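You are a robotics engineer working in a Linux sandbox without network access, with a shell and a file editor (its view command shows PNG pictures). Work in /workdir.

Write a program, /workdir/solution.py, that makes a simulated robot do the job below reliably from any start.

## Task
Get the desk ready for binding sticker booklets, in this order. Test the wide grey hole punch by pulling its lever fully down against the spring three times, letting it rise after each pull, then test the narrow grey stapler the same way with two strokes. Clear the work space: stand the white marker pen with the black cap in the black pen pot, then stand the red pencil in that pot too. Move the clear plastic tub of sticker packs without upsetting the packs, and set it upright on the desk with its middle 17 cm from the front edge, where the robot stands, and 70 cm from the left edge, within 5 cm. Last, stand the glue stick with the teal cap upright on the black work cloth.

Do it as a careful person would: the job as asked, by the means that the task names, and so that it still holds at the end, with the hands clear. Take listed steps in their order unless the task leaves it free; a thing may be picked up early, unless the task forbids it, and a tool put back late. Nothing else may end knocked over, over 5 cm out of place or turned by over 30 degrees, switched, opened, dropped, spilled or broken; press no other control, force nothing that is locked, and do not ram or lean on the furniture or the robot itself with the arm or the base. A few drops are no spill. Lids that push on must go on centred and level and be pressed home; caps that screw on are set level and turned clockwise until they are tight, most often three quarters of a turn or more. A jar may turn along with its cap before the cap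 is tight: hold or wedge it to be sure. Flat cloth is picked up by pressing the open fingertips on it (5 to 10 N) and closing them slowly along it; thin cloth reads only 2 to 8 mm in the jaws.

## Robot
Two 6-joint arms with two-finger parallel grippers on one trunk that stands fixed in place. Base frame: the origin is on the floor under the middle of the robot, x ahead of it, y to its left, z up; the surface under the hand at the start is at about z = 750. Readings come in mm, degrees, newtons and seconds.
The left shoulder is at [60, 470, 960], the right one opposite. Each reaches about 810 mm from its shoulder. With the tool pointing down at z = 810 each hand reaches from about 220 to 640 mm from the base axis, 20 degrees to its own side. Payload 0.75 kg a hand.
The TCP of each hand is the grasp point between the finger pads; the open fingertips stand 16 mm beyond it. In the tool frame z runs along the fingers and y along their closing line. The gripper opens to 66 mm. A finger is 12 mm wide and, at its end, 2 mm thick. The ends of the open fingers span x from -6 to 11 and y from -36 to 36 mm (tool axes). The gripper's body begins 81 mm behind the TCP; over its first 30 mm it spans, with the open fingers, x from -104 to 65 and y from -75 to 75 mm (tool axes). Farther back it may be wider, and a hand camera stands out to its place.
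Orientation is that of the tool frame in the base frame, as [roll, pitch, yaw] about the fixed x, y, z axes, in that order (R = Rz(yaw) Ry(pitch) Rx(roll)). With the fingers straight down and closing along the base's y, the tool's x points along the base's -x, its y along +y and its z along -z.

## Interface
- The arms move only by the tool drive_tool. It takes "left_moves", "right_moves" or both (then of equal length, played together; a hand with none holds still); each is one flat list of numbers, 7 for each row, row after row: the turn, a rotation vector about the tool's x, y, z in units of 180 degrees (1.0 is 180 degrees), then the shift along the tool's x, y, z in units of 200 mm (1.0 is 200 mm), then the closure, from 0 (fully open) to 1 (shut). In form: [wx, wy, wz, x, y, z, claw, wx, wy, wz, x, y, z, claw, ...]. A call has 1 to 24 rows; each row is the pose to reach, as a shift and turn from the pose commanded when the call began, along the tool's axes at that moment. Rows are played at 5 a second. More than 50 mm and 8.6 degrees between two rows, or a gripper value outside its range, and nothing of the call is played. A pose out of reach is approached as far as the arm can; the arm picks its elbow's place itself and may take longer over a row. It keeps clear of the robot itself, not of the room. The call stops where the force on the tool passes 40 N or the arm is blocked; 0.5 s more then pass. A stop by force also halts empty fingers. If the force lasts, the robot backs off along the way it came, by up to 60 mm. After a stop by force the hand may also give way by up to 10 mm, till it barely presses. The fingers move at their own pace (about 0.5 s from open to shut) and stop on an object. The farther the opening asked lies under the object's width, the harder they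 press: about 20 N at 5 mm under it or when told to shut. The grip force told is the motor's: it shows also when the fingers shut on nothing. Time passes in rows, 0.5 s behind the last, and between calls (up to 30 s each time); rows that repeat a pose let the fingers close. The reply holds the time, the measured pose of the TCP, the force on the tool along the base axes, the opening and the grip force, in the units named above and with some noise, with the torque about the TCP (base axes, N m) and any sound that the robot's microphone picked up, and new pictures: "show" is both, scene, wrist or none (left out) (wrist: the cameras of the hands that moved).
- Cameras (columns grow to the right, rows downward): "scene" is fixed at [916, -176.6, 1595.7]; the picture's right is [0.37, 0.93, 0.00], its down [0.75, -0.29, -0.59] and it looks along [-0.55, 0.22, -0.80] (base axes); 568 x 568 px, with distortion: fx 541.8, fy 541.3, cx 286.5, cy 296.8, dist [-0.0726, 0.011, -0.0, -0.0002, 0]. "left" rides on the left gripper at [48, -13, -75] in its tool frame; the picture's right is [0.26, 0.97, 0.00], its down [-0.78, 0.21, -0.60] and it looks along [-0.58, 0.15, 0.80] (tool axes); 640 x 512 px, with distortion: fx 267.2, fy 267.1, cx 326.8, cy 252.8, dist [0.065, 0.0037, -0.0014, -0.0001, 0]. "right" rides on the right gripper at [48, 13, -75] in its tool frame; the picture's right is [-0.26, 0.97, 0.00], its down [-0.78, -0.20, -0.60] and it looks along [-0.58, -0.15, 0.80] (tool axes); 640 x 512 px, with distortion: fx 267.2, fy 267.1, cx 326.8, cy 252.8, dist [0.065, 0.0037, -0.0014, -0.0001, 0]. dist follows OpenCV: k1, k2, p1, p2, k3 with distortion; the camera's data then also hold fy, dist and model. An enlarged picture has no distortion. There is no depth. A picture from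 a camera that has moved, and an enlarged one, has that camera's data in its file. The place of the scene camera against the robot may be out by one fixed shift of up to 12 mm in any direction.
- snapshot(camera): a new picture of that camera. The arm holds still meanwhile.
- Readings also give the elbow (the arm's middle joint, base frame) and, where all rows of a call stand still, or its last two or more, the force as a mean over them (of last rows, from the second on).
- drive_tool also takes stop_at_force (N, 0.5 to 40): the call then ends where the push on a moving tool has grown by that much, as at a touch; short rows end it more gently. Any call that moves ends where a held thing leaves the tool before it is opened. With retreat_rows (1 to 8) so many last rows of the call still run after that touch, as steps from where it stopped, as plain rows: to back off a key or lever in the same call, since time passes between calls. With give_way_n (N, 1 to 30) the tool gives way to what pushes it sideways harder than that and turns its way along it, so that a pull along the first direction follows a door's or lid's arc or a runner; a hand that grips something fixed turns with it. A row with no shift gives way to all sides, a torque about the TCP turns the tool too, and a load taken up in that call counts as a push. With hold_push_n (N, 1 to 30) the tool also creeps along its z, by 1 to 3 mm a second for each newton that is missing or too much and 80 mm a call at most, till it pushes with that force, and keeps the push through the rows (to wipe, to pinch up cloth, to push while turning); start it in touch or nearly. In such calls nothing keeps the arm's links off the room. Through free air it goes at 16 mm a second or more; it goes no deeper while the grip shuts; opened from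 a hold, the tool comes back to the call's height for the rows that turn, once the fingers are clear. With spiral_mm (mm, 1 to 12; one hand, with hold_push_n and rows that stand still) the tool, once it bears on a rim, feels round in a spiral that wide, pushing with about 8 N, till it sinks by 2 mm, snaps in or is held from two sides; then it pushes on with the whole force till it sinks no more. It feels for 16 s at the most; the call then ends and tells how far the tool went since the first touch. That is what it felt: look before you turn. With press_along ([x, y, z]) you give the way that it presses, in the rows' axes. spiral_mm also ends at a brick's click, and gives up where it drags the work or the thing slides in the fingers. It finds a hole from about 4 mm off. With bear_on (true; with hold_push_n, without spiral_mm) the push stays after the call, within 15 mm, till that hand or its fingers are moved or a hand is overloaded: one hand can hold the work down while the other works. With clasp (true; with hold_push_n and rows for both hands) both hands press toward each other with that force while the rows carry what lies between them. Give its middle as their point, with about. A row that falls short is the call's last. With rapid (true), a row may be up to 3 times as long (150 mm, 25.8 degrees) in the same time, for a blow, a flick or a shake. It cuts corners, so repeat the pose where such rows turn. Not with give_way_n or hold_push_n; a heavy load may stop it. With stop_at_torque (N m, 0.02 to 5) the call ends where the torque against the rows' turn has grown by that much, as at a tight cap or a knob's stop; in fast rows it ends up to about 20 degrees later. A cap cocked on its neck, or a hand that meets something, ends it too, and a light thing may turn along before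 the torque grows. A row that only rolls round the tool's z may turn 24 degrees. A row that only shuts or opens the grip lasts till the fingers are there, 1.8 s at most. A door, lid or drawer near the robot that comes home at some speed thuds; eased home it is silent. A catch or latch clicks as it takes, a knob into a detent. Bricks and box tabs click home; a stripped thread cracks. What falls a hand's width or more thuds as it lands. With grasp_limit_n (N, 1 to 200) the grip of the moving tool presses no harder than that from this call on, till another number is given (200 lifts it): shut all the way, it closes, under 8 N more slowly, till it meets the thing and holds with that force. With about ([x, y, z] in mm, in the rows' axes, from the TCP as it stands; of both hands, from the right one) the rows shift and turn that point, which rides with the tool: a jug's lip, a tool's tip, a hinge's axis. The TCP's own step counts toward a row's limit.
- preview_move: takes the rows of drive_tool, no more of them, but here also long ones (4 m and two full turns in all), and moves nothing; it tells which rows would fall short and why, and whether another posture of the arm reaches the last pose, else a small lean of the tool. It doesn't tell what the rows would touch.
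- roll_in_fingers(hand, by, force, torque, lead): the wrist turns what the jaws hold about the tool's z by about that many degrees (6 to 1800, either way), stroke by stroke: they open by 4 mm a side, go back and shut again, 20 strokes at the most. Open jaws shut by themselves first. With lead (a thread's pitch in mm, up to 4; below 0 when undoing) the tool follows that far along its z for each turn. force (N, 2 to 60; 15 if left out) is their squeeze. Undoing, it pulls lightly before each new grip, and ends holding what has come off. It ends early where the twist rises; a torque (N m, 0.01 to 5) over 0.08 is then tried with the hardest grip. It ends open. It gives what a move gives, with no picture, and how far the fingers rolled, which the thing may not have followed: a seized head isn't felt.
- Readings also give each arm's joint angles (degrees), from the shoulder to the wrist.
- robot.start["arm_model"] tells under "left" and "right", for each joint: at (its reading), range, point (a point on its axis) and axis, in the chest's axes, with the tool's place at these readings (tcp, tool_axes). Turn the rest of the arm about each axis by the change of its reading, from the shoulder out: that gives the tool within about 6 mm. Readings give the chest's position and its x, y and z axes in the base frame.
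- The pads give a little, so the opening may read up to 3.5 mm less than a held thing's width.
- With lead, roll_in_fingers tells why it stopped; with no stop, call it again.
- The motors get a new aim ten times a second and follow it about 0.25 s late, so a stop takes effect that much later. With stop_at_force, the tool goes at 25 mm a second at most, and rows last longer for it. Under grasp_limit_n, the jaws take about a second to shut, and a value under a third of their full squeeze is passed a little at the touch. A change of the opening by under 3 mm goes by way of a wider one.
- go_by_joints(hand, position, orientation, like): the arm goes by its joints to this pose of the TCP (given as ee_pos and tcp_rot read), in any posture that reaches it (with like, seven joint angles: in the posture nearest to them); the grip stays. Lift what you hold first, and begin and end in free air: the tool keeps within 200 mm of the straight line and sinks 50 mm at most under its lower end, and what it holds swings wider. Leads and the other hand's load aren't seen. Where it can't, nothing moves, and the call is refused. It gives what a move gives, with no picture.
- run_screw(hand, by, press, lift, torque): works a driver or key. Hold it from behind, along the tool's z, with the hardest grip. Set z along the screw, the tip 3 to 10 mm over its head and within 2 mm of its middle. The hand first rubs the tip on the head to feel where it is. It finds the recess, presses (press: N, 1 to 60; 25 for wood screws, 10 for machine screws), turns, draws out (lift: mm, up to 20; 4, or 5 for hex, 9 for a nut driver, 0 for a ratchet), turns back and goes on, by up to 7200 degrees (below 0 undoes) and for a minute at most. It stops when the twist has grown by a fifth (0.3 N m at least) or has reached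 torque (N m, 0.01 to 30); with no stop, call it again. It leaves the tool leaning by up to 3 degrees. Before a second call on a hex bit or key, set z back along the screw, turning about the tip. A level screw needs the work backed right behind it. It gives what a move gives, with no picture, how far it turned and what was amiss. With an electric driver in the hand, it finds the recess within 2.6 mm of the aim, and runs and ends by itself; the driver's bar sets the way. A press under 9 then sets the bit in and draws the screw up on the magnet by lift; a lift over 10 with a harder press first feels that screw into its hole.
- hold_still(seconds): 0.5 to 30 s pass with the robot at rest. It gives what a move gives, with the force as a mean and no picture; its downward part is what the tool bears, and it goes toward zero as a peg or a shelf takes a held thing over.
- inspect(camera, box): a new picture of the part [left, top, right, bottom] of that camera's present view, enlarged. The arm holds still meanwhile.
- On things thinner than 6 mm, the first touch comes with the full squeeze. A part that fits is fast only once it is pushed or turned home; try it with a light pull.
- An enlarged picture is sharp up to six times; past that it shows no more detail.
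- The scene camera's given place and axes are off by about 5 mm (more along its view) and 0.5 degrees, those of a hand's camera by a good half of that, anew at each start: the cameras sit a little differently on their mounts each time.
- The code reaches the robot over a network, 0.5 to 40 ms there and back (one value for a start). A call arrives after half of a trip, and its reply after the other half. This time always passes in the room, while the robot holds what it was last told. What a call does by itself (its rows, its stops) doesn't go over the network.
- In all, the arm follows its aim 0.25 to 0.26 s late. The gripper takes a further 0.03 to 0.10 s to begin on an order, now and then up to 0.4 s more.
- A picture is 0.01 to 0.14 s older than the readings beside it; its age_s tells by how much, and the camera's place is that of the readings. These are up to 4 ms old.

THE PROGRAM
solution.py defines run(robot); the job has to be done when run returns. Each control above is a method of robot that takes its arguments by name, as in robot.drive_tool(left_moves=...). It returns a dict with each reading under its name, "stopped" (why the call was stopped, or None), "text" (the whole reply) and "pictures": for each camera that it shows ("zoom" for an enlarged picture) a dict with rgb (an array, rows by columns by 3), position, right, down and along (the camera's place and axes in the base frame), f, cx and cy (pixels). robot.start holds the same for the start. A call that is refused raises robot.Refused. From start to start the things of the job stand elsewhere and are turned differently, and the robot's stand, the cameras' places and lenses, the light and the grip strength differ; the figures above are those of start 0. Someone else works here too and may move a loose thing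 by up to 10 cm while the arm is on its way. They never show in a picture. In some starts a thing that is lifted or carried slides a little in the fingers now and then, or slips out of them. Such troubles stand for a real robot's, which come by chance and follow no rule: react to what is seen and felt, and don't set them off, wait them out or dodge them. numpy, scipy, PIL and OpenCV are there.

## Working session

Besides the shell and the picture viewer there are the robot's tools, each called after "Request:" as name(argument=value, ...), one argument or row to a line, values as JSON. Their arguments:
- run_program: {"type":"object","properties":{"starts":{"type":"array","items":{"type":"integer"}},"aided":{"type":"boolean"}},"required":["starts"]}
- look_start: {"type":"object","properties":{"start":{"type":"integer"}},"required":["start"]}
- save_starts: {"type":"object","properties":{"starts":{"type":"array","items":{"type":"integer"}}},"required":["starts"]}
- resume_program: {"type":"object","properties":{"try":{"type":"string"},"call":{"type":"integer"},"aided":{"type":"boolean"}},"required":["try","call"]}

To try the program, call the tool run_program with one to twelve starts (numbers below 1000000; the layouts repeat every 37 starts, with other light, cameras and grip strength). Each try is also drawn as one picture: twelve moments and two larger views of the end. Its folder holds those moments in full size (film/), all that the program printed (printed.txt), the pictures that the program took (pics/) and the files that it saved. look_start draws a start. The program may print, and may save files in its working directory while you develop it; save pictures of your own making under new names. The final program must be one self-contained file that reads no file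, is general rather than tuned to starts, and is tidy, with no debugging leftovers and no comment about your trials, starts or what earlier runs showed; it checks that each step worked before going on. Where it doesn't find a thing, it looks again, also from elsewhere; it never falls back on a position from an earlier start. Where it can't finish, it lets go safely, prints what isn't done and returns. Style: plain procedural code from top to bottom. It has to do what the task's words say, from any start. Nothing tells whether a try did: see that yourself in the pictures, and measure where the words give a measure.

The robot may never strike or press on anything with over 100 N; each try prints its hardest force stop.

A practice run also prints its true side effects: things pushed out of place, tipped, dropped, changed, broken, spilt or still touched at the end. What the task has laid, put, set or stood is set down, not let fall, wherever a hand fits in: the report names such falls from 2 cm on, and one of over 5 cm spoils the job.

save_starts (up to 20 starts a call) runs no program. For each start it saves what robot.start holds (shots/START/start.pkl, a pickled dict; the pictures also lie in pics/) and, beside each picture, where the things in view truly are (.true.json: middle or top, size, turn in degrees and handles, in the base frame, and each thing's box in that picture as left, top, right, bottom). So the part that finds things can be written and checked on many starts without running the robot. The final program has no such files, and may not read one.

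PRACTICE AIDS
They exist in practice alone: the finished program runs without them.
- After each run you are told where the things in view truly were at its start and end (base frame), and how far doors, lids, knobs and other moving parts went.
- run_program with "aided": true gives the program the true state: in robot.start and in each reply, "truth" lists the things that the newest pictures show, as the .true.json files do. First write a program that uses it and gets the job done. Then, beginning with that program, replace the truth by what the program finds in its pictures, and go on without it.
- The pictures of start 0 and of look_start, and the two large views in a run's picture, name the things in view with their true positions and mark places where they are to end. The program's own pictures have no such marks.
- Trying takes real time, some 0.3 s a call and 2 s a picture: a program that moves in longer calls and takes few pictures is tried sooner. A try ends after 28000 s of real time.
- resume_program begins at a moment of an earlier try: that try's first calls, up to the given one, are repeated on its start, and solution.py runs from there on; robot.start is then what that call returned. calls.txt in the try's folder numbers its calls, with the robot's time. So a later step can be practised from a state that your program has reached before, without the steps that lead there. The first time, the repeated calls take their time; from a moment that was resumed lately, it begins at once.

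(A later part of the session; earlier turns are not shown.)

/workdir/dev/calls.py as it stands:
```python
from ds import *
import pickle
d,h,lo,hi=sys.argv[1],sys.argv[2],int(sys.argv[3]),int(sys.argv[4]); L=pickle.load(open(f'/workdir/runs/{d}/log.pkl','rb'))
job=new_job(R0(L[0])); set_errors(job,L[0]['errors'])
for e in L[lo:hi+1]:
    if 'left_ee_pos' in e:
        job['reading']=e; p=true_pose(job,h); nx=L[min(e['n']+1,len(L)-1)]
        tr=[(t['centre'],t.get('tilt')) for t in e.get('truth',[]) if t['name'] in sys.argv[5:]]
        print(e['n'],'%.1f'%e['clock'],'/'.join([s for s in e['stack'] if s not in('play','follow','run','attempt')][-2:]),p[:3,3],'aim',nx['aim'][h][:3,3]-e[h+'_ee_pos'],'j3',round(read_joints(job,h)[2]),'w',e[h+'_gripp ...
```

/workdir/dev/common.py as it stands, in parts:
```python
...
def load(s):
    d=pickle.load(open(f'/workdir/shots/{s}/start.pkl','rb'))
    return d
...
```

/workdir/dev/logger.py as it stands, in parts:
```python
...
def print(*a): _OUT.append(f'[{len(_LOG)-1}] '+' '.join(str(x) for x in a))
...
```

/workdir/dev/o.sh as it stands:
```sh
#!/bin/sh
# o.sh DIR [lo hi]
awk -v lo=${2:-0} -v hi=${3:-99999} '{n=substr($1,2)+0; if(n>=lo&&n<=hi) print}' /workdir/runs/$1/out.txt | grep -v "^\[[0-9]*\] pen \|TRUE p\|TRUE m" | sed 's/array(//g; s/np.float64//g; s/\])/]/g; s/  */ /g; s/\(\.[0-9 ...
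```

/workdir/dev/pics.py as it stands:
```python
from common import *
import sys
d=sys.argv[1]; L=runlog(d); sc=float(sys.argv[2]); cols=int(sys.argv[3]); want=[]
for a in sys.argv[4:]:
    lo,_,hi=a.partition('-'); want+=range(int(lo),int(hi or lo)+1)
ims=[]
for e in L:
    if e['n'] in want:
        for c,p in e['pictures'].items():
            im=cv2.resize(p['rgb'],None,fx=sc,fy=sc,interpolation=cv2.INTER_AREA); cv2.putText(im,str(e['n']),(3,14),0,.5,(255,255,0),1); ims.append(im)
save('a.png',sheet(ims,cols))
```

Request:
run_program(
  starts=[0,26,32,4,34,25],
  aided=true,
)

```text
start 0: the program ran to its end; ended at 867 s after 423 calls; force stops 0; side effects: none; picture: runs/014_start0/film.png
truly, at the start (base frame, mm): hole punch lever middle [330.0, -60.0, 808.0], turned to -0.0 degrees (shut 0.0, open 16.0); stapler arm middle [360.0, 119.0, 791.0], turned to -0.0 degrees (shut 0.0, open 9.0); marker pen middle [421.0, 214.0, 759.0], turned -102.0 degrees; pen pot top [524.0, 351.0, 754.0], turned -131.0 degrees; pencil middle [325.0, 366.0, 754.0], turned -59.0 degrees; sticker tub middle [639.0, 127.0, 783.0], turned -135.0 degrees; desk front strip top [275.0, 100.0, 750.0], turned -90.0 degrees; glue stick middle [332.0, -181.0, 798.0], turned 101.0 degrees; work cloth middle [567.0, -189.0, 751.0]; hole punch middle [340.0, -60.0, 769.0], turned -90.0 degrees; stapler middle [360.0, 120.0, 766.0], turned -90.0 degrees; pen middle [505.0, 331.0, 825.0], turned 51.0 degrees; pencil middle [534.0, 321.0, 839.0], turned 110.0 degrees; pen middle [496.0, 355.0, 825.0], turned -11.0 degrees; pencil middle [513.0, 381.0, 839.0], turned -69.0 degrees; pen middle [551.0, 345.0, 825.0], turned 165.0 degrees
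truly, at the end (base frame, mm): hole punch lever middle [332.0, -60.0, 808.0], turned to -0.0 degrees (shut 0.0, open 16.0); stapler arm middle [360.0, 118.0, 791.0], turned to -0.0 degrees (shut 0.0, open 9.0); marker pen middle [516.0, 348.0, 821.0], turned 36.0 degrees; pencil middle [519.0, 369.0, 839.0], turned 178.0 degrees; sticker tub middle [323.0, 308.0, 783.0], turned -19.0 degrees; desk front strip top [275.0, 100.0, 750.0], turned -90.0 degrees; glue stick middle [483.0, -313.0, 800.0], turned 100.0 degrees; work cloth middle [567.0, -189.0, 751.0]; dot sticker pack middle [324.0, 352.0, 786.0], turned -19.0 degrees; dot sticker pack middle [319.0, 348.0, 782.0], turned -19.0 degrees; vine sticker pack middle [336.0, 347.0, 784.0], turned -19.0 degrees; pencil middle [513.0, 381.0, 839.0], turned -69.0 degrees; thank-you sticker pack middle [313.0, 324.0, 786.0], turned -19.0 degrees; ink sticker pack middle [308.0, 325.0, 784.0], turned -19.0 degrees; flower sticker pack middle [306.0, 322.0, 784.0], turned -19.0 degrees; landscape sticker pack middle [351.0, 326.0, 786.0], turned -19.0 degrees
truly, parts that move: hole punch lever turns from 0 (shut) to 16 (open) degrees: -0 at the start, -0 to 16 on the way, -0 at the end; stapler arm turns from 0 (shut) to 9 (open) degrees: -0 at the start, -0 to 9 on the way, -0 at the end; pen case lid turns from 0 (shut) to 115 (open) degrees: -0 at the start, -0 to -0 on the way, -0 at the end

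start 26: the program ran to its end; ended at 607 s after 301 calls; force stops 0; side effects: none; picture: runs/014_start26/film.png
truly, at the start (base frame, mm): hole punch lever middle [330.0, -310.0, 808.0], turned to -0.0 degrees (shut 0.0, open 16.0); stapler arm middle [360.0, -131.0, 791.0], turned to -0.0 degrees (shut 0.0, open 9.0); marker pen middle [469.0, -41.0, 759.0], turned 90.0 degrees; pen pot top [552.0, 153.0, 754.0], turned 140.0 degrees; pencil middle [339.0, 5.0, 754.0], turned -14.0 degrees; sticker tub middle [639.0, -123.0, 783.0], turned -135.0 degrees; desk front strip top [275.0, -150.0, 750.0], turned -90.0 degrees; glue stick middle [383.0, -419.0, 798.0], turned -64.0 degrees; work cloth middle [567.0, -439.0, 751.0]; pencil middle [522.0, 141.0, 839.0], turned 21.0 degrees; hole punch middle [340.0, -310.0, 769.0], turned -90.0 degrees; pen middle [547.0, 125.0, 825.0], turned 76.0 degrees; pen middle [531.0, 171.0, 825.0], turned -38.0 degrees; stapler middle [360.0, -130.0, 766.0], turned -90.0 degrees; marker pen middle [563.0, 141.0, 821.0], turned -113.0 degrees; pen middle [556.0, 181.0, 825.0], turned -100.0 degrees
truly, at the end (base frame, mm): hole punch lever middle [333.0, -310.0, 808.0], turned to -0.0 degrees (shut 0.0, open 16.0); stapler arm middle [360.0, -132.0, 791.0], turned to -0.0 degrees (shut 0.0, open 9.0); marker pen middle [547.0, 155.0, 822.0], turned -57.0 degrees; pencil middle [568.0, 130.0, 831.0], turned 66.0 degrees; sticker tub middle [511.0, -24.0, 783.0], turned -146.0 degrees; desk front strip top [275.0, -150.0, 750.0], turned -90.0 degrees; glue stick middle [383.0, -419.0, 798.0], turned -64.0 degrees; work cloth middle [567.0, -439.0, 751.0]; hole punch middle [344.0, -310.0, 769.0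], turned -90.0 degrees
truly, parts that move: hole punch lever turns from 0 (shut) to 16 (open) degrees: -0 at the start, -0 to 16 on the way, -0 at the end; stapler arm turns from 0 (shut) to 9 (open) degrees: -0 at the start, -0 to 9 on the way, -0 at the end; pen case lid turns from 0 (shut) to 115 (open) degrees: -0 at the start, -0 to -0 on the way, -0 at the end

start 32: the program ran to its end; ended at 608 s after 306 calls; force stops 0; side effects: none; picture: runs/014_start32/film.png
truly, at the start (base frame, mm): hole punch lever middle [280.0, -110.0, 808.0], turned to -0.0 degrees (shut 0.0, open 16.0); stapler arm middle [310.0, 69.0, 791.0], turned to -0.0 degrees (shut 0.0, open 9.0); marker pen middle [428.0, 179.0, 759.0], turned -83.0 degrees; pen pot top [458.0, 462.0, 754.0], turned 43.0 degrees; pencil middle [241.0, 279.0, 754.0], turned -78.0 degrees; sticker tub middle [589.0, 77.0, 783.0], turned -135.0 degrees; desk front strip top [225.0, 50.0, 750.0], turned -90.0 degrees; glue stick middle [322.0, -200.0, 798.0], turned 61.0 degrees; work cloth middle [517.0, -239.0, 751.0]; hole punch middle [290.0, -110.0, 769.0], turned -90.0 degrees; stapler middle [310.0, 70.0, 766.0], turned -90.0 degrees; rosy sticker pack middle [590.0, 37.0, 787.0], turned -135.0 degrees; pebble sticker pack middle [578.0, 52.0, 781.0], turned -135.0 degrees; landscape sticker pack middle [593.0, 44.0, 786.0], turned -135.0 degrees; checked sticker pack middle [556.0, 90.0, 776.0], turned -135.0 degrees; star sticker book middle [564.0, 89.0, 774.0], turned -135.0 degrees
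truly, at the end (base frame, mm): hole punch lever middle [283.0, -110.0, 808.0], turned to -0.0 degrees (shut 0.0, open 16.0); stapler arm middle [310.0, 68.0, 791.0], turned to -0.0 degrees (shut 0.0, open 9.0); marker pen middle [447.0, 483.0, 822.0], turned 2.0 degrees; pen pot top [456.0, 471.0, 754.0], turned 38.0 degrees; pencil middle [469.0, 449.0, 830.0], turned 66.0 degrees; sticker tub middle [285.0, 271.0, 783.0], turned 104.0 degrees; desk front strip top [225.0, 50.0, 750.0], turned -90.0 degrees; glue stick middle [445.0, -302.0, 800.0], turned 60.0 degrees; work cloth middle [517.0, -239.0, 751.0]; pen middle [431.0, 482.0, 825.0], turned -26.0 degrees; marker pen middle [436.0, 465.0, 822.0], turned -26.0 degrees; pencil middle [444.0, 457.0, 827.0], turned 48.0 degrees; pencil middle [475.0, 490.0, 830.0], turned 167.0 degrees; pen middle [453.0, 450.0, 820.0], turned 35.0 degrees; pen middle [465.0, 461.0, 814.0], turned 61.0 degrees; pen pot middle [456.0, 471.0, 799.0], turned 38.0 degrees
truly, parts that move: hole punch lever turns from 0 (shut) to 16 (open) degrees: -0 at the start, -0 to 16 on the way, -0 at the end; stapler arm turns from 0 (shut) to 9 (open) degrees: -0 at the start, -0 to 9 on the way, -0 at the end; pen case lid turns from 0 (shut) to 115 (open) degrees: -0 at the start, -0 to -0 on the way, -0 at the end

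start 4: the program ran to its end; ended at 558 s after 284 calls; force stops 0; side effects: none; picture: runs/014_start4/film.png
truly, at the start (base frame, mm): hole punch lever middle [330.0, -110.0, 808.0], turned to -0.0 degrees (shut 0.0, open 16.0); stapler arm middle [360.0, 69.0, 791.0], turned to -0.0 degrees (shut 0.0, open 9.0); marker pen middle [449.0, 245.0, 759.0], turned -78.0 degrees; pen pot top [569.0, 400.0, 754.0], turned -98.0 degrees; pencil middle [244.0, 285.0, 754.0], turned 133.0 degrees; sticker tub middle [639.0, 77.0, 783.0], turned -135.0 degrees; desk front strip top [275.0, 50.0, 750.0], turned -90.0 degrees; glue stick middle [378.0, -215.0, 798.0], turned 40.0 degrees; work cloth middle [567.0, -239.0, 751.0]; hole punch middle [340.0, -110.0, 769.0], turned -90.0 degrees; stapler middle [360.0, 70.0, 766.0], turned -90.0 degrees; pen middle [543.0, 388.0, 825.0], turned 22.0 degrees; pencil middle [544.0, 419.0, 839.0], turned -36.0 degrees; pen middle [564.0, 372.0, 825.0], turned 84.0 degrees; pebble sticker pack middle [628.0, 52.0, 781.0], turned -135.0 degrees; rosy sticker pack middle [640.0, 37.0, 787.0], turned -135.0 degrees
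truly, at the end (base frame, mm): hole punch lever middle [333.0, -110.0, 808.0], turned to -0.0 degrees (shut 0.0, open 16.0); stapler arm middle [360.0, 68.0, 791.0], turned to -0.0 degrees (shut 0.0, open 9.0); marker pen middle [578.0, 373.0, 822.0], turned -93.0 degrees; pen pot top [572.0, 394.0, 754.0], turned -99.0 degrees; pencil middle [566.0, 385.0, 829.0], turned 84.0 degrees; sticker tub middle [322.0, 256.0, 783.0], turned -161.0 degrees; desk front strip top [275.0, 50.0, 750.0], turned -90.0 degrees; glue stick middle [478.0, -365.0, 800.0], turned 40.0 degrees; work cloth middle [567.0, -239.0, 751.0]; pencil middle [550.0, 386.0, 829.0], turned 71.0 degrees; index card middle [490.0, 840.0, 751.0], turned -87.0 degrees; pond sticker pack middle [314.0, 308.0, 772.0], turned -161.0 degrees; lilac sticker pack middle [312.0, 307.0, 770.0], turned -161.0 degrees; night sticker pack middle [312.0, 304.0, 771.0], turned -161.0 degrees; moon sticker pack middle [340.0, 305.0, 773.0], turned -161.0 degrees; tulip sticker pack middle [312.0, 297.0, 774.0], turned -161.0 degrees
truly, parts that move: hole punch lever turns from 0 (shut) to 16 (open) degrees: -0 at the start, -0 to 16 on the way, -0 at the end; stapler arm turns from 0 (shut) to 9 (open) degrees: -0 at the start, -0 to 9 on the way, -0 at the end; pen case lid turns from 0 (shut) to 115 (open) degrees: -0 at the start, -0 to -0 on the way, -0 at the end

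start 34: the program ran to its end; ended at 550 s after 276 calls; force stops 0; side effects: glue stick tipped; glue stick was dropped, not set down; glue stick was let fall 5 cm into its place; picture: runs/014_start34/film.png
truly, at the start (base frame, mm): hole punch lever middle [330.0, -110.0, 808.0], turned to -0.0 degrees (shut 0.0, open 16.0); stapler arm middle [360.0, 69.0, 791.0], turned to -0.0 degrees (shut 0.0, open 9.0); marker pen middle [457.0, 101.0, 759.0], turned -86.0 degrees; pen pot top [555.0, 295.0, 754.0], turned -152.0 degrees; pencil middle [304.0, 323.0, 754.0], turned 35.0 degrees; sticker tub middle [639.0, 77.0, 783.0], turned -135.0 degrees; desk front strip top [275.0, 50.0, 750.0], turned -90.0 degrees; glue stick middle [334.0, -239.0, 798.0], turned 48.0 degrees; work cloth middle [567.0, -239.0, 751.0]; pen middle [530.0, 282.0, 825.0], turned 30.0 degrees; pencil middle [554.0, 263.0, 839.0], turned 89.0 degrees; pen middle [530.0, 309.0, 825.0], turned -32.0 degrees; hole punch middle [340.0, -110.0, 769.0], turned -90.0 degrees; pencil middle [556.0, 327.0, 839.0], turned -90.0 degrees; pen middle [579.0, 279.0, 825.0], turned 144.0 degrees; stapler middle [360.0, 70.0, 766.0], turned -90.0 degrees
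truly, at the end (base frame, mm): hole punch lever middle [332.0, -110.0, 808.0], turned to -0.0 degrees (shut 0.0, open 16.0); stapler arm middle [360.0, 68.0, 791.0], turned to -0.0 degrees (shut 0.0, open 9.0); marker pen middle [550.0, 295.0, 821.0], turned 8.0 degrees; pen pot top [555.0, 295.0, 754.0], turned -152.0 degrees; pencil middle [556.0, 316.0, 839.0], turned -28.0 degrees; sticker tub middle [328.0, 266.0, 783.0], turned -19.0 degrees; desk front strip top [275.0, 50.0, 750.0], turned -90.0 degrees; glue stick middle [524.0, -358.0, 763.0], turned -45.0 degrees; work cloth middle [567.0, -239.0, 751.0]; dot sticker pack middle [329.0, 309.0, 786.0], turned -19.0 degrees; dot sticker pack middle [324.0, 305.0, 782.0], turned -19.0 degrees; thank-you sticker pack middle [318.0, 283.0, 786.0], turned -19.0 degrees; letter sheet middle [530.0, -815.0, 750.0]; flower sticker pack middle [312.0, 281.0, 785.0], turned -19.0 degrees; landscape sticker pack middle [356.0, 285.0, 786.0], turned -19.0 degrees; herb sticker pack middle [306.0, 279.0, 782.0], turned -19.0 degrees
truly, parts that move: hole punch lever turns from 0 (shut) to 16 (open) degrees: -0 at the start, -0 to 16 on the way, -0 at the end; stapler arm turns from 0 (shut) to 9 (open) degrees: -0 at the start, -0 to 9 on the way, -0 at the end; pen case lid turns from 0 (shut) to 115 (open) degrees: -0 at the start, -0 to -0 on the way, -0 at the end

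start 25: the program ran to its end; ended at 501 s after 246 calls; force stops 0; side effects: pen pot tipped; pen pot was pushed out of place; picture: runs/014_start25/film.png
truly, at the start (base frame, mm): hole punch lever middle [330.0, -110.0, 808.0], turned to -0.0 degrees (shut 0.0, open 16.0); stapler arm middle [360.0, 69.0, 791.0], turned to -0.0 degrees (shut 0.0, open 9.0); marker pen middle [421.0, 106.0, 759.0], turned 84.0 degrees; pen pot top [543.0, 359.0, 754.0], turned -161.0 degrees; pencil middle [309.0, 231.0, 754.0], turned -50.0 degrees; sticker tub middle [639.0, 77.0, 783.0], turned -135.0 degrees; desk front strip top [275.0, 50.0, 750.0], turned -90.0 degrees; glue stick middle [379.0, -241.0, 798.0], turned -37.0 degrees; work cloth middle [567.0, -239.0, 751.0]; hole punch middle [340.0, -110.0, 769.0], turned -90.0 degrees; stapler middle [360.0, 70.0, 766.0], turned -90.0 degrees; pencil middle [537.0, 327.0, 839.0], turned 80.0 degrees; pen middle [516.0, 350.0, 825.0], turned 21.0 degrees; pen middle [521.0, 377.0, 825.0], turned -41.0 degrees; pen middle [564.0, 340.0, 825.0], turned 135.0 degrees; pencil middle [549.0, 390.0, 839.0], turned -99.0 degrees
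truly, at the end (base frame, mm): hole punch lever middle [333.0, -110.0, 808.0], turned to -0.0 degrees (shut 0.0, open 16.0); stapler arm middle [360.0, 68.0, 791.0], turned to -0.0 degrees (shut 0.0, open 9.0); marker pen middle [481.0, 395.0, 771.0], turned 137.0 degrees; pen pot top [538.0, 351.0, 790.0], turned -131.0 degrees; pencil middle [545.0, 466.0, 754.0], turned -47.0 degrees; sticker tub middle [639.0, 77.0, 783.0], turned -135.0 degrees; desk front strip top [275.0, 50.0, 750.0], turned -90.0 degrees; glue stick middle [379.0, -241.0, 798.0], turned -37.0 degrees; work cloth middle [567.0, -239.0, 751.0]; pencil middle [457.0, 400.0, 761.0], turned -41.0 degrees; pencil middle [475.0, 420.0, 757.0], turned -43.0 degrees; pen middle [459.0, 389.0, 767.0], turned -41.0 degrees; marker pen middle [487.0, 420.0, 768.0], turned -44.0 degrees; pen middle [475.0, 396.0, 758.0], turned -42.0 degrees; pen middle [483.0, 400.0, 757.0], turned -43.0 degrees; index card middle [490.0, 840.0, 751.0], turned -87.0 degrees
truly, parts that move: hole punch lever turns from 0 (shut) to 16 (open) degrees: -0 at the start, -0 to 16 on the way, -0 at the end; stapler arm turns from 0 (shut) to 9 (open) degrees: -0 at the start, -0 to 9 on the way, -0 at the end; pen case lid turns from 0 (shut) to 115 (open) degrees: -0 at the start, -0 to -0 on the way, -0 at the end
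CRASH
```

```bash
cd /workdir/dev; for s in 0 26 32 4 34 25; do echo == $s; grep -h "Trouble\|Not done\|All done\|last look" ../runs/014_start$s/out.txt | sed 's/array(//g; s/\])/]/g; s/  */ /g' | cut -c1-130; done; tail -12 ../runs/014_start25/out.txt
```

```text
== 0
[47] last look hole punch ([ 0., 0., -0.], [-0.3, -0.2, 0. ])
[78] last look stapler ([ 0. , 0. , -0.1], [0.4, 1.7, 0. ])
[110] last look marker ([ 0. , 0. , -0.4], [-0. , -0.2, 0. ])
[113] Trouble: the marker is not in the fingers.
[127] last look marker ([ 0. , 0. , -0.5], [-0.3, -0.1, 0. ])
[148] last look marker ([ 0. , 0. , -0.1], [2.7, 0.2, 0. ])
[197] last look pencil ([0. , 0. , 0.2], [ 0.2, -0. , 0. ])
[224] Trouble: the rod could not be lined up over the pen pot.
[247] last look pencil ([0. , 0. , 0.1], [ 0.1, -0.1, 0. ])
[270] Trouble: the rod could not be lined up over the pen pot.
[296] last look pencil ([0. , 0. , 0.1], [0. , 0.2, 0. ])
[357] last look tub ([0. , 0. , 0.1], [-0.1, -0.1, 0. ])
[370] last look tub ([0. , 0. , 0.1], [-0.1, 0. , 0. ])
[407] last look glue stick ([0., 0., 0.], [ 0. , -0.3, -0.5])
[423] All done.
== 26
[46] last look hole punch ([0., 0., 0.], [-0.2, -1.3, 0. ])
[81] last look stapler ([0. , 0. , 0.9], [-0.3, 0.8, 0. ])
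[121] last look marker ([0., 0., 1.], [-0.1, -0.7, 0. ])
[166] Trouble: the hand was stopped over the pencil.
[179] last look pencil ([0. , 0. , 0.1], [-0.5, 0.1, 0. ])
[200] last look pencil ([ 0. , 0. , -0.3], [-1.2, 0.4, 0. ])
[247] last look tub ([0. , 0. , 0.1], [-0., 0., 0.])
[262] last look tub ([ 0. , 0. , -0.1], [-0.2, -0.3, 0. ])
[280] last look tub ([ 0. , 0. , -0.1], [-0.3, -0. , 0. ])
[284] Trouble: no hand gets at the tub.
[289] Trouble: no hand gets at the tub.
[292] Trouble: no hand gets at the tub.
[295] Trouble: no hand gets at the tub.
[298] Trouble: no hand gets at the tub.
[301] Trouble: no hand gets at the tub.
[301] Not done: moving the tub, standing the glue stick on the cloth.
== 32
[47] last look hole punch ([0., 0., 0.], [ 0.1, -0.4, 0. ])
[80] last look stapler ([ 0. , 0. , -0.2], [0.5, 0.9, 0. ])
[114] last look marker ([ 0. , 0. , -0.1], [ 2.4, -0.3, 0. ])
[168] last look pencil ([0. , 0. , 0.5], [1.2, 1.5, 0. ])
[192] last look pencil ([0., 0., 0.], [1.5, 0.2, 0. ])
[242] last look tub ([ 0., 0., -0.], [ 0.1, -0. , 0. ])
[257] last look tub ([0., 0., 0.], [-0. , -0.1, 0. ])
[292] last look glue stick ([0., 0., 0.], [0. , 0.4, 0.3])
[306] All done.
== 4
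[47] last look hole punch ([ 0., 0., -0.], [0.2, 0.1, 0. ])
[77] last look stapler ([ 0. , 0. , -0.4], [0.6, 2.5, 0. ])
[112] last look marker ([0. , 0. , 2.1], [4.9, 0.2, 0. ])
[154] last look pencil ([0. , 0. , 0.5], [ 7.5, -0.2, 0. ])
[174] last look pencil ([0. , 0. , 0.2], [-1.2, -0.1, 0. ])
[218] last look tub ([0., 0., 0.], [ 0.2, -0.1, 0. ])
[232] last look tub ([ 0., 0., -0.], [0. , 0.1, 0. ])
[267] last look glue stick ([0., 0., 0.], [0. , 0.4, 0. ])
[284] All done.
== 34
[47] last look hole punch ([ 0. , 0. , -2.1], [-0.8, -1.9, 0. ])
[77] last look stapler ([0. , 0. , 0.8], [0.2, 0.7, 0. ])
[108] last look marker ([0. , 0. , 1.6], [-0.1, -0.4, 0. ])
[151] last look pencil ([ 0. , 0. , -0.2], [1.3, 1.1, 0. ])
[205] last look tub ([0. , 0. , 0.1], [ 2.8, -0.1, 0. ])
[219] last look tub ([ 0. , 0. , -0.1], [ 0., -0., 0.])
[259] last look glue stick ([0., 0., 0.], [ 0. , -0.4, -0.2])
[276] All done.
== 25
[47] last look hole punch ([0. , 0. , 0.1], [-0.3, -0. , 0. ])
[78] last look stapler ([ 0. , 0. , -1.5], [0.1, 1.1, 0. ])
[115] last look marker ([ 0. , 0. , -2.7], [ 0.8, -0.5, 0. ])
[156] last look pencil ([ 0. , 0. , -0.3], [-8.3, 0.1, 0. ])
[176] last look pencil ([ 0. , 0. , -0.5], [-4.7, 1.6, 0. ])
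[245] Trouble: the pen pot was not found.
    step(job, *arguments)
    ~~~~^^^^^^^^^^^^^^^^^
  File "solution.py", line 1466, in stand_in_pot
    hand = min(SIDE, key=lambda side: np.linalg.norm(shoulder(side) - where(job, "pen pot")[:3, 3]))
  File "solution.py", line 1466, in <lambda>
    hand = min(SIDE, key=lambda side: np.linalg.norm(shoulder(side) - where(job, "pen pot")[:3, 3]))
                                                                      ~~~~~^^^^^^^^^^^^^^^^
  File "solution.py", line 821, in where
    return job["things"][name]["pose"]
           ~~~~~~~~~~~~~^^^^^^
KeyError: 'pen pot'
```

```bash
cd /workdir/dev; ./o.sh 014_start25 118 215 | grep -v "last look"; python3 calls.py 014_start25 left 180 206 "pencil" | cut -c1-150
```

```text
[121] entry ((16.37), [-3., -6., 0.], 19.0, -36, (2.68), (2.52)) 1116
[126] fit ['pen pot'] [546.1 359.9 750. ] 0 [1.06, 0.29, 0.31, 1.06]
[126] held True [5.4] [8.4] ([-0. , 1.1, 0.7], [ 2. , -0.1, -1.4]) tip [547.5 355.4 945.2] axis [ 0.9 -1.3]
[129] held True [4.7] [8.6] ([0. , 0.9, 0.2], [-0.1, 0. , -0.9]) tip [543.1 352.1 902.1] axis [ 0.2 -0.8]
[129] at [ 0. -1.7 -0.9] [3.1, 0.4, 6.8]
[132] held True [4.4] [8.8] ([0. , 1.2, 0.3], [-1. , -0.2, -1.1]) tip [544.6 351.3 849. ] axis [ 0.7 -1.1]
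[132] at [ 1.5 -2.5 1. ] [3.7, 0.1, 6.9]
[133] stage [-0.2 -0.1 70.3] [2.5, 1.0, 7.1]
[134] stage [ 0.8 -1.7 43.9] [1.2, -0.8, 5.1]
[135] bottom [-1.9 -0.8 18.4] [1.5, -0.9, 5.1]
[144] fit ['pen pot'] [545.9 360.3 750. ] 0 [1.03, 0.33, 0.34, 1.03]
[144] top red [ 17. 0.8 139.1] [ -1.7 3.4 -57.2] 1.19
[144] top -1.0 [ -9.8 -0.7 139.2] [ 2.6 -3.4 -57.1] 0.64
[152] fit ['pencil'] [312.4 231.8 754. ] 131 [0.87, 0.69, 0.66, 0.87]
[156] fit ['pencil'] [317.8 225.5 754. ] 131 [0.94, 0.67, 0.7, 0.91]
[159] take pencil ([ 0. , 0.2, -0.1], [ 1. , 0.2, -2.2]) 5.3 [-0.7, -0.5, 8.8]
[165] down ([-0.1, 0. , -0.2], [ 0.5, -0.3, -0.7]) [2.5, -2.4, 11.5]
[165] TRUE sticker tub [639.0, 77.0, 783.0] yaw -135.0 tilt 0 [750.0, 816.0]
[165] TRUE glue stick [379.0, -241.0, 798.0] yaw -37.0 tilt 0 [750.0, 847.0]
[172] fit ['pencil'] [310.5 240.4 754. ] 150 [0.84, 0.71, 0.66, 0.84]
[176] fit ['pencil'] [313.8 236.7 754. ] 150 [0.93, 0.82, 0.91, 0.93]
[178] take pencil ([ 0.1, -0.1, 0.2], [-0.4, -0.9, -0.9]) 5.6 [-9.2, 5.8, 5.5]
[182] entry ((29.26), [-19.5, 16.5, 0. ], 8.0, -42, (7.19), (7.02)) 1044
[186] fit ['pen pot'] [546. 359.8 750. ] 0 [1.01, 0.32, 0.33, 1.01]
[186] held True [7.3] [8.4] ([-0. , -2.9, -0.2], [-3.5, 0.1, 2.4]) tip [530.1 374.8 946.6] axis [ 1.7 -2.3]
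[193] held True [7.3] [8.7] ([0. , 0.5, 0.1], [-0.4, 0.2, -0.6]) tip [526. 377.6 903.2] axis [-0.2 0.5]
[193] at [-0.5 1.3 0.2] [4.6, -0.2, -7.4]
[196] held True [7.2] [8.7] ([-0. , 1.4, -0.2], [-3.8, 0.1, -1.4]) tip [523.2 377.3 852.7] axis [-1.2 0.7]
[196] at [-3.3 1. 4.7] [3.0, -0.2, 5.3]
[197] stage [ 0.3 -0. 71.1] [2.6, 0.5, 7.4]
[198] stage [-1.3 -0.1 43.5] [2.5, 1.5, 5.1]
[199] bottom [1.3 0.3 8.6] [2.0, 1.1, 6.9]
[208] fit ['pen pot'] [518.4 378.9 750. ] 0 [0.28, 0.27, 0.19, 0.15]
[211] fit ['pen pot'] [ 358.2 -127.4 750. ] 0 [0.39, 0.38, 0.32]
180 373.4 watch_pot/travel [366.5 207.2 803. ] aim [ 2.4 -1.1 12.3] j3 74 w 5.6 F [5.5, -4.1, -5.8]  ([308.0, 238.0, 791.0], 18) ([537.0, 327.0, 839.0
181 377.6 watch_pot/travel [366.8 207.  804. ] aim [ 2.1 -0.9 11.3] j3 74 w 5.6 F [8.1, -7.1, -6.5]  ([309.0, 238.0, 792.0], 18) ([537.0, 327.0, 839.0
183 381.8 carry/travel [ 509.4  304.9 1056.3] aim [-1.5  1.2 12.1] j3 84 w 5.6 F [19.5, -3.1, 4.7]  ([483.0, 302.0, 996.0], 63) ([537.0, 327.0, 839.0]
184 384.9 carry/travel [ 517.1  387.9 1093.1] aim [ 0.5 -1.6 -5. ] j3 104 w 5.6 F [2.6, 1.0, 6.1]  ([522.0, 380.0, 1029.0], 90) ([548.0, 390.0, 839.0]
187 388.8 lower_into_pot/move [ 517.7  382.3 1051.4] aim [-0.  -0.5 -6.2] j3 108 w 5.6 F [0.5, 1.5, 5.3]  ([521.0, 376.0, 986.0], 88) ([548.0, 390.0, 
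188 390.1 move/settle [ 517.4  383.6 1048.1] aim [ 1.2  0.2 -2.8] j3 108 w 5.6 F [-3.4, 1.4, 1.9]  ([521.0, 378.0, 983.0], 87) ([548.0, 390.0, 839.0],
189 391.5 move/settle [ 515.4  382.2 1052.6] aim [-1.3  0.5 11.7] j3 109 w 5.6 F [7.0, -0.8, -4.6]  ([519.0, 376.0, 988.0], 88) ([548.0, 390.0, 839.0]
190 392.8 move/settle [ 517.3  382.7 1048.9] aim [ 2.6  0.6 -0.2] j3 108 w 5.6 F [-11.2, 1.4, -1.6]  ([520.0, 377.0, 984.0], 87) ([548.0, 390.0, 839.0
191 394.1 move/settle [ 517.9  383.4 1050. ] aim [-0.2  1.3 13.4] j3 108 w 5.6 F [4.6, -0.2, -7.4]  ([521.0, 378.0, 985.0], 87) ([548.0, 390.0, 839.0]
194 398.2 lower_into_pot/move [517.3 382.5 995.6] aim [-0.6  2.1 -5.7] j3 115 w 5.6 F [3.0, -0.2, 5.3]  ([517.0, 380.0, 931.0], 83) ([529.0, 386.0, 83
197 401.6 lower_into_pot/move [517.6 383.7 963.7] aim [-1.2  1.6 -6.9] j3 119 w 5.6 F [2.6, 0.5, 7.4]  ([504.0, 394.0, 906.0], 64) ([490.0, 375.0, 836
198 404.0 lower_into_pot/move [516.5 383.  936.2] aim [-0.9  0.3 -6.5] j3 121 w 5.6 F [2.5, 1.5, 5.1]  ([499.0, 397.0, 882.0], 57) ([457.0, 400.0, 761
199 406.8 lower_into_pot/move [518.8 383.2 901.3] aim [-2.9  0.1 -7.3] j3 122 w 5.6 F [2.0, 1.1, 6.9]  ([495.0, 403.0, 855.0], 47) ([475.0, 420.0, 758
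202 408.2 release/set_fingers [518.1 382.8 899. ] aim [-2.2  0.5 -5. ] j3 122 w 14.4 F [0.8, 1.4, 2.6]  ([545.0, 466.0, 754.0], 126) ([457.0, 400.0, 7
203 410.8 release/move [489.6 408.2 944. ] aim [-2.9  2.2  6.8] j3 125 w 14.4 F [14.4, 0.9, -5.1]  ([545.0, 466.0, 754.0], 126) ([457.0, 400.0, 761.0]
204 415.8 park/travel [ 280.3  626.8 1048.5] aim [-1.6  0.7 10.4] j3 110 w 14.4 F [1.3, -1.1, -9.2]  ([545.0, 466.0, 754.0], 126)
205 417.1 watch_pot/travel [ 279.6  627.1 1049.5] aim [-0.9  0.4  9.4] j3 110 w 14.4 F [0.2, -0.8, -8.9]  ([545.0, 466.0, 754.0], 126)
```

```bash
cd /workdir/dev; python3 pics.py 014_start25 0.62 4 144 186 185 192 193 195 196 200 201; python3 - <<'E'
import pickle
L=pickle.load(open('/workdir/runs/014_start25/log.pkl','rb'))
for e in L[184:199]:
    print(e['n'],[(t['name'][:6],t.get('centre',t.get('top')),t.get('tilt')) for t in e.get('truth',[]) if t['name'] in('pen pot','pencil','pen','marker pen')])
E
```

```text
184 [('marker', [532.0, 357.0, 821.0], 90), ('pen po', [543.0, 359.0, 754.0], None), ('pencil', [522.0, 380.0, 1029.0], 90), ('pencil', [548.0, 390.0, 839.0], 83), ('pencil', [537.0, 327.0, 839.0], 96), ('pen', [521.0, 377.0, 824.0], 83), ('pen', [516.0, 350.0, 825.0], 96), ('pen', [564.0, 340.0, 825.0], 91), ('marker', [559.0, 362.0, 821.0], 90)]
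185 [('marker', [532.0, 357.0, 821.0], 90), ('pen po', [543.0, 359.0, 754.0], None), ('pencil', [522.0, 380.0, 1029.0], 90), ('pencil', [548.0, 390.0, 839.0], 83), ('pencil', [537.0, 327.0, 839.0], 96), ('pen', [521.0, 377.0, 824.0], 83), ('pen', [516.0, 350.0, 825.0], 96), ('pen', [564.0, 340.0, 825.0], 91), ('marker', [559.0, 362.0, 821.0], 90)]
186 [('marker', [532.0, 357.0, 821.0], 90), ('pen po', [543.0, 359.0, 754.0], None), ('pencil', [522.0, 380.0, 1029.0], 90), ('pencil', [548.0, 390.0, 839.0], 83), ('pencil', [537.0, 327.0, 839.0], 96), ('pen', [521.0, 377.0, 824.0], 83), ('pen', [516.0, 350.0, 825.0], 96), ('pen', [564.0, 340.0, 825.0], 91), ('marker', [559.0, 362.0, 821.0], 90)]
187 [('marker', [532.0, 357.0, 821.0], 90), ('pen po', [543.0, 359.0, 754.0], None), ('pencil', [521.0, 376.0, 986.0], 88), ('pencil', [548.0, 390.0, 839.0], 83), ('pencil', [537.0, 327.0, 839.0], 96), ('pen', [521.0, 377.0, 824.0], 83), ('pen', [516.0, 350.0, 825.0], 96), ('pen', [564.0, 340.0, 825.0], 91), ('marker', [559.0, 362.0, 821.0], 90), ('pen po', [543.0, 359.0, 799.0], 0)]
188 [('marker', [532.0, 357.0, 821.0], 90), ('pen po', [543.0, 359.0, 754.0], None), ('pencil', [521.0, 378.0, 983.0], 87), ('pencil', [548.0, 390.0, 839.0], 83), ('pencil', [537.0, 327.0, 839.0], 96), ('pen', [521.0, 377.0, 824.0], 83), ('pen', [516.0, 350.0, 825.0], 96), ('pen', [564.0, 340.0, 825.0], 91), ('marker', [559.0, 362.0, 821.0], 90), ('pen po', [543.0, 359.0, 799.0], 0)]
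189 [('marker', [532.0, 357.0, 821.0], 90), ('pen po', [543.0, 359.0, 754.0], None), ('pencil', [519.0, 376.0, 988.0], 88), ('pencil', [548.0, 390.0, 839.0], 83), ('pencil', [537.0, 327.0, 839.0], 96), ('pen', [521.0, 377.0, 824.0], 83), ('pen', [516.0, 350.0, 825.0], 96), ('pen', [564.0, 340.0, 825.0], 91), ('marker', [559.0, 362.0, 821.0], 90), ('pen po', [543.0, 359.0, 799.0], 0)]
190 [('marker', [532.0, 357.0, 821.0], 90), ('pen po', [543.0, 359.0, 754.0], None), ('pencil', [520.0, 377.0, 984.0], 87), ('pencil', [548.0, 390.0, 839.0], 83), ('pencil', [537.0, 327.0, 839.0], 96), ('pen', [521.0, 377.0, 824.0], 83), ('pen', [516.0, 350.0, 825.0], 96), ('pen', [564.0, 340.0, 825.0], 91), ('marker', [559.0, 362.0, 821.0], 90), ('pen po', [543.0, 359.0, 799.0], 0)]
191 [('marker', [532.0, 357.0, 821.0], 90), ('pen po', [543.0, 359.0, 754.0], None), ('pencil', [521.0, 378.0, 985.0], 87), ('pencil', [548.0, 390.0, 839.0], 83), ('pencil', [537.0, 327.0, 839.0], 96), ('pen', [521.0, 377.0, 824.0], 83), ('pen', [516.0, 350.0, 825.0], 96), ('pen', [564.0, 340.0, 825.0], 91), ('marker', [559.0, 362.0, 821.0], 90), ('pen po', [543.0, 359.0, 799.0], 0)]
192 [('marker', [532.0, 357.0, 821.0], 90), ('pen po', [543.0, 359.0, 754.0], None), ('pencil', [521.0, 378.0, 985.0], 87), ('pencil', [548.0, 390.0, 839.0], 83), ('pencil', [537.0, 327.0, 839.0], 96), ('pen', [521.0, 377.0, 824.0], 83), ('pen', [516.0, 350.0, 825.0], 96), ('pen', [564.0, 340.0, 825.0], 91), ('marker', [559.0, 362.0, 821.0], 90), ('pen po', [543.0, 359.0, 799.0], 0)]
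193 [('marker', [532.0, 357.0, 821.0], 90), ('pen po', [543.0, 359.0, 754.0], None), ('pencil', [521.0, 378.0, 985.0], 87), ('pencil', [548.0, 390.0, 839.0], 83), ('pencil', [537.0, 327.0, 839.0], 96), ('pen', [521.0, 377.0, 824.0], 83), ('pen', [516.0, 350.0, 825.0], 96), ('pen', [564.0, 340.0, 825.0], 91), ('marker', [559.0, 362.0, 821.0], 90), ('pen po', [543.0, 359.0, 799.0], 0)]
194 [('marker', [531.0, 358.0, 821.0], 90), ('pen po', [542.0, 360.0, 754.0], None), ('pencil', [517.0, 380.0, 931.0], 83), ('pencil', [529.0, 386.0, 836.0], 103), ('pencil', [529.0, 335.0, 835.0], 96), ('pen', [519.0, 373.0, 824.0], 82), ('pen', [520.0, 343.0, 824.0], 95), ('pen', [542.0, 333.0, 822.0], 73), ('marker', [542.0, 374.0, 820.0], 108), ('pen po', [542.0, 360.0, 799.0], 0)]
195 [('marker', [531.0, 358.0, 821.0], 90), ('pencil', [517.0, 380.0, 931.0], 83), ('pencil', [529.0, 386.0, 836.0], 103), ('pencil', [529.0, 335.0, 835.0], 96), ('pen', [519.0, 373.0, 824.0], 82), ('pen', [520.0, 343.0, 824.0], 95), ('pen', [542.0, 333.0, 822.0], 73), ('marker', [542.0, 374.0, 820.0], 108), ('pen po', [542.0, 360.0, 799.0], 0)]
196 [('marker', [531.0, 358.0, 821.0], 90), ('pen po', [542.0, 360.0, 754.0], None), ('pencil', [517.0, 380.0, 931.0], 83), ('pencil', [529.0, 386.0, 836.0], 103), ('pencil', [529.0, 335.0, 835.0], 96), ('pen', [519.0, 373.0, 824.0], 82), ('pen', [520.0, 343.0, 824.0], 95), ('pen', [542.0, 333.0, 822.0], 73), ('marker', [542.0, 374.0, 820.0], 108), ('pen po', [542.0, 360.0, 799.0], 0)]
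197 [('marker', [499.0, 385.0, 825.0], 116), ('pen po', [537.0, 363.0, 771.0], None), ('pencil', [504.0, 394.0, 906.0], 64), ('pencil', [490.0, 375.0, 836.0], 73), ('pen', [510.0, 368.0, 829.0], 63), ('pencil', [500.0, 412.0, 832.0], 119), ('pen', [486.0, 383.0, 825.0], 110), ('marker', [522.0, 402.0, 825.0], 138), ('pen', [500.0, 401.0, 817.0], 65), ('pen po', [523.0, 377.0, 811.0], 27)]
198 [('marker', [481.0, 395.0, 771.0], 153), ('pen po', [538.0, 351.0, 790.0], None), ('pencil', [499.0, 397.0, 882.0], 57), ('pen po', [504.0, 380.0, 789.0], 91), ('marker', [487.0, 420.0, 769.0], 124), ('pen', [459.0, 389.0, 767.0], 6), ('pen', [483.0, 401.0, 757.0], 66), ('pen', [475.0, 396.0, 758.0], 150), ('pencil', [457.0, 400.0, 761.0], 51), ('pencil', [475.0, 420.0, 757.0], 141)]
```

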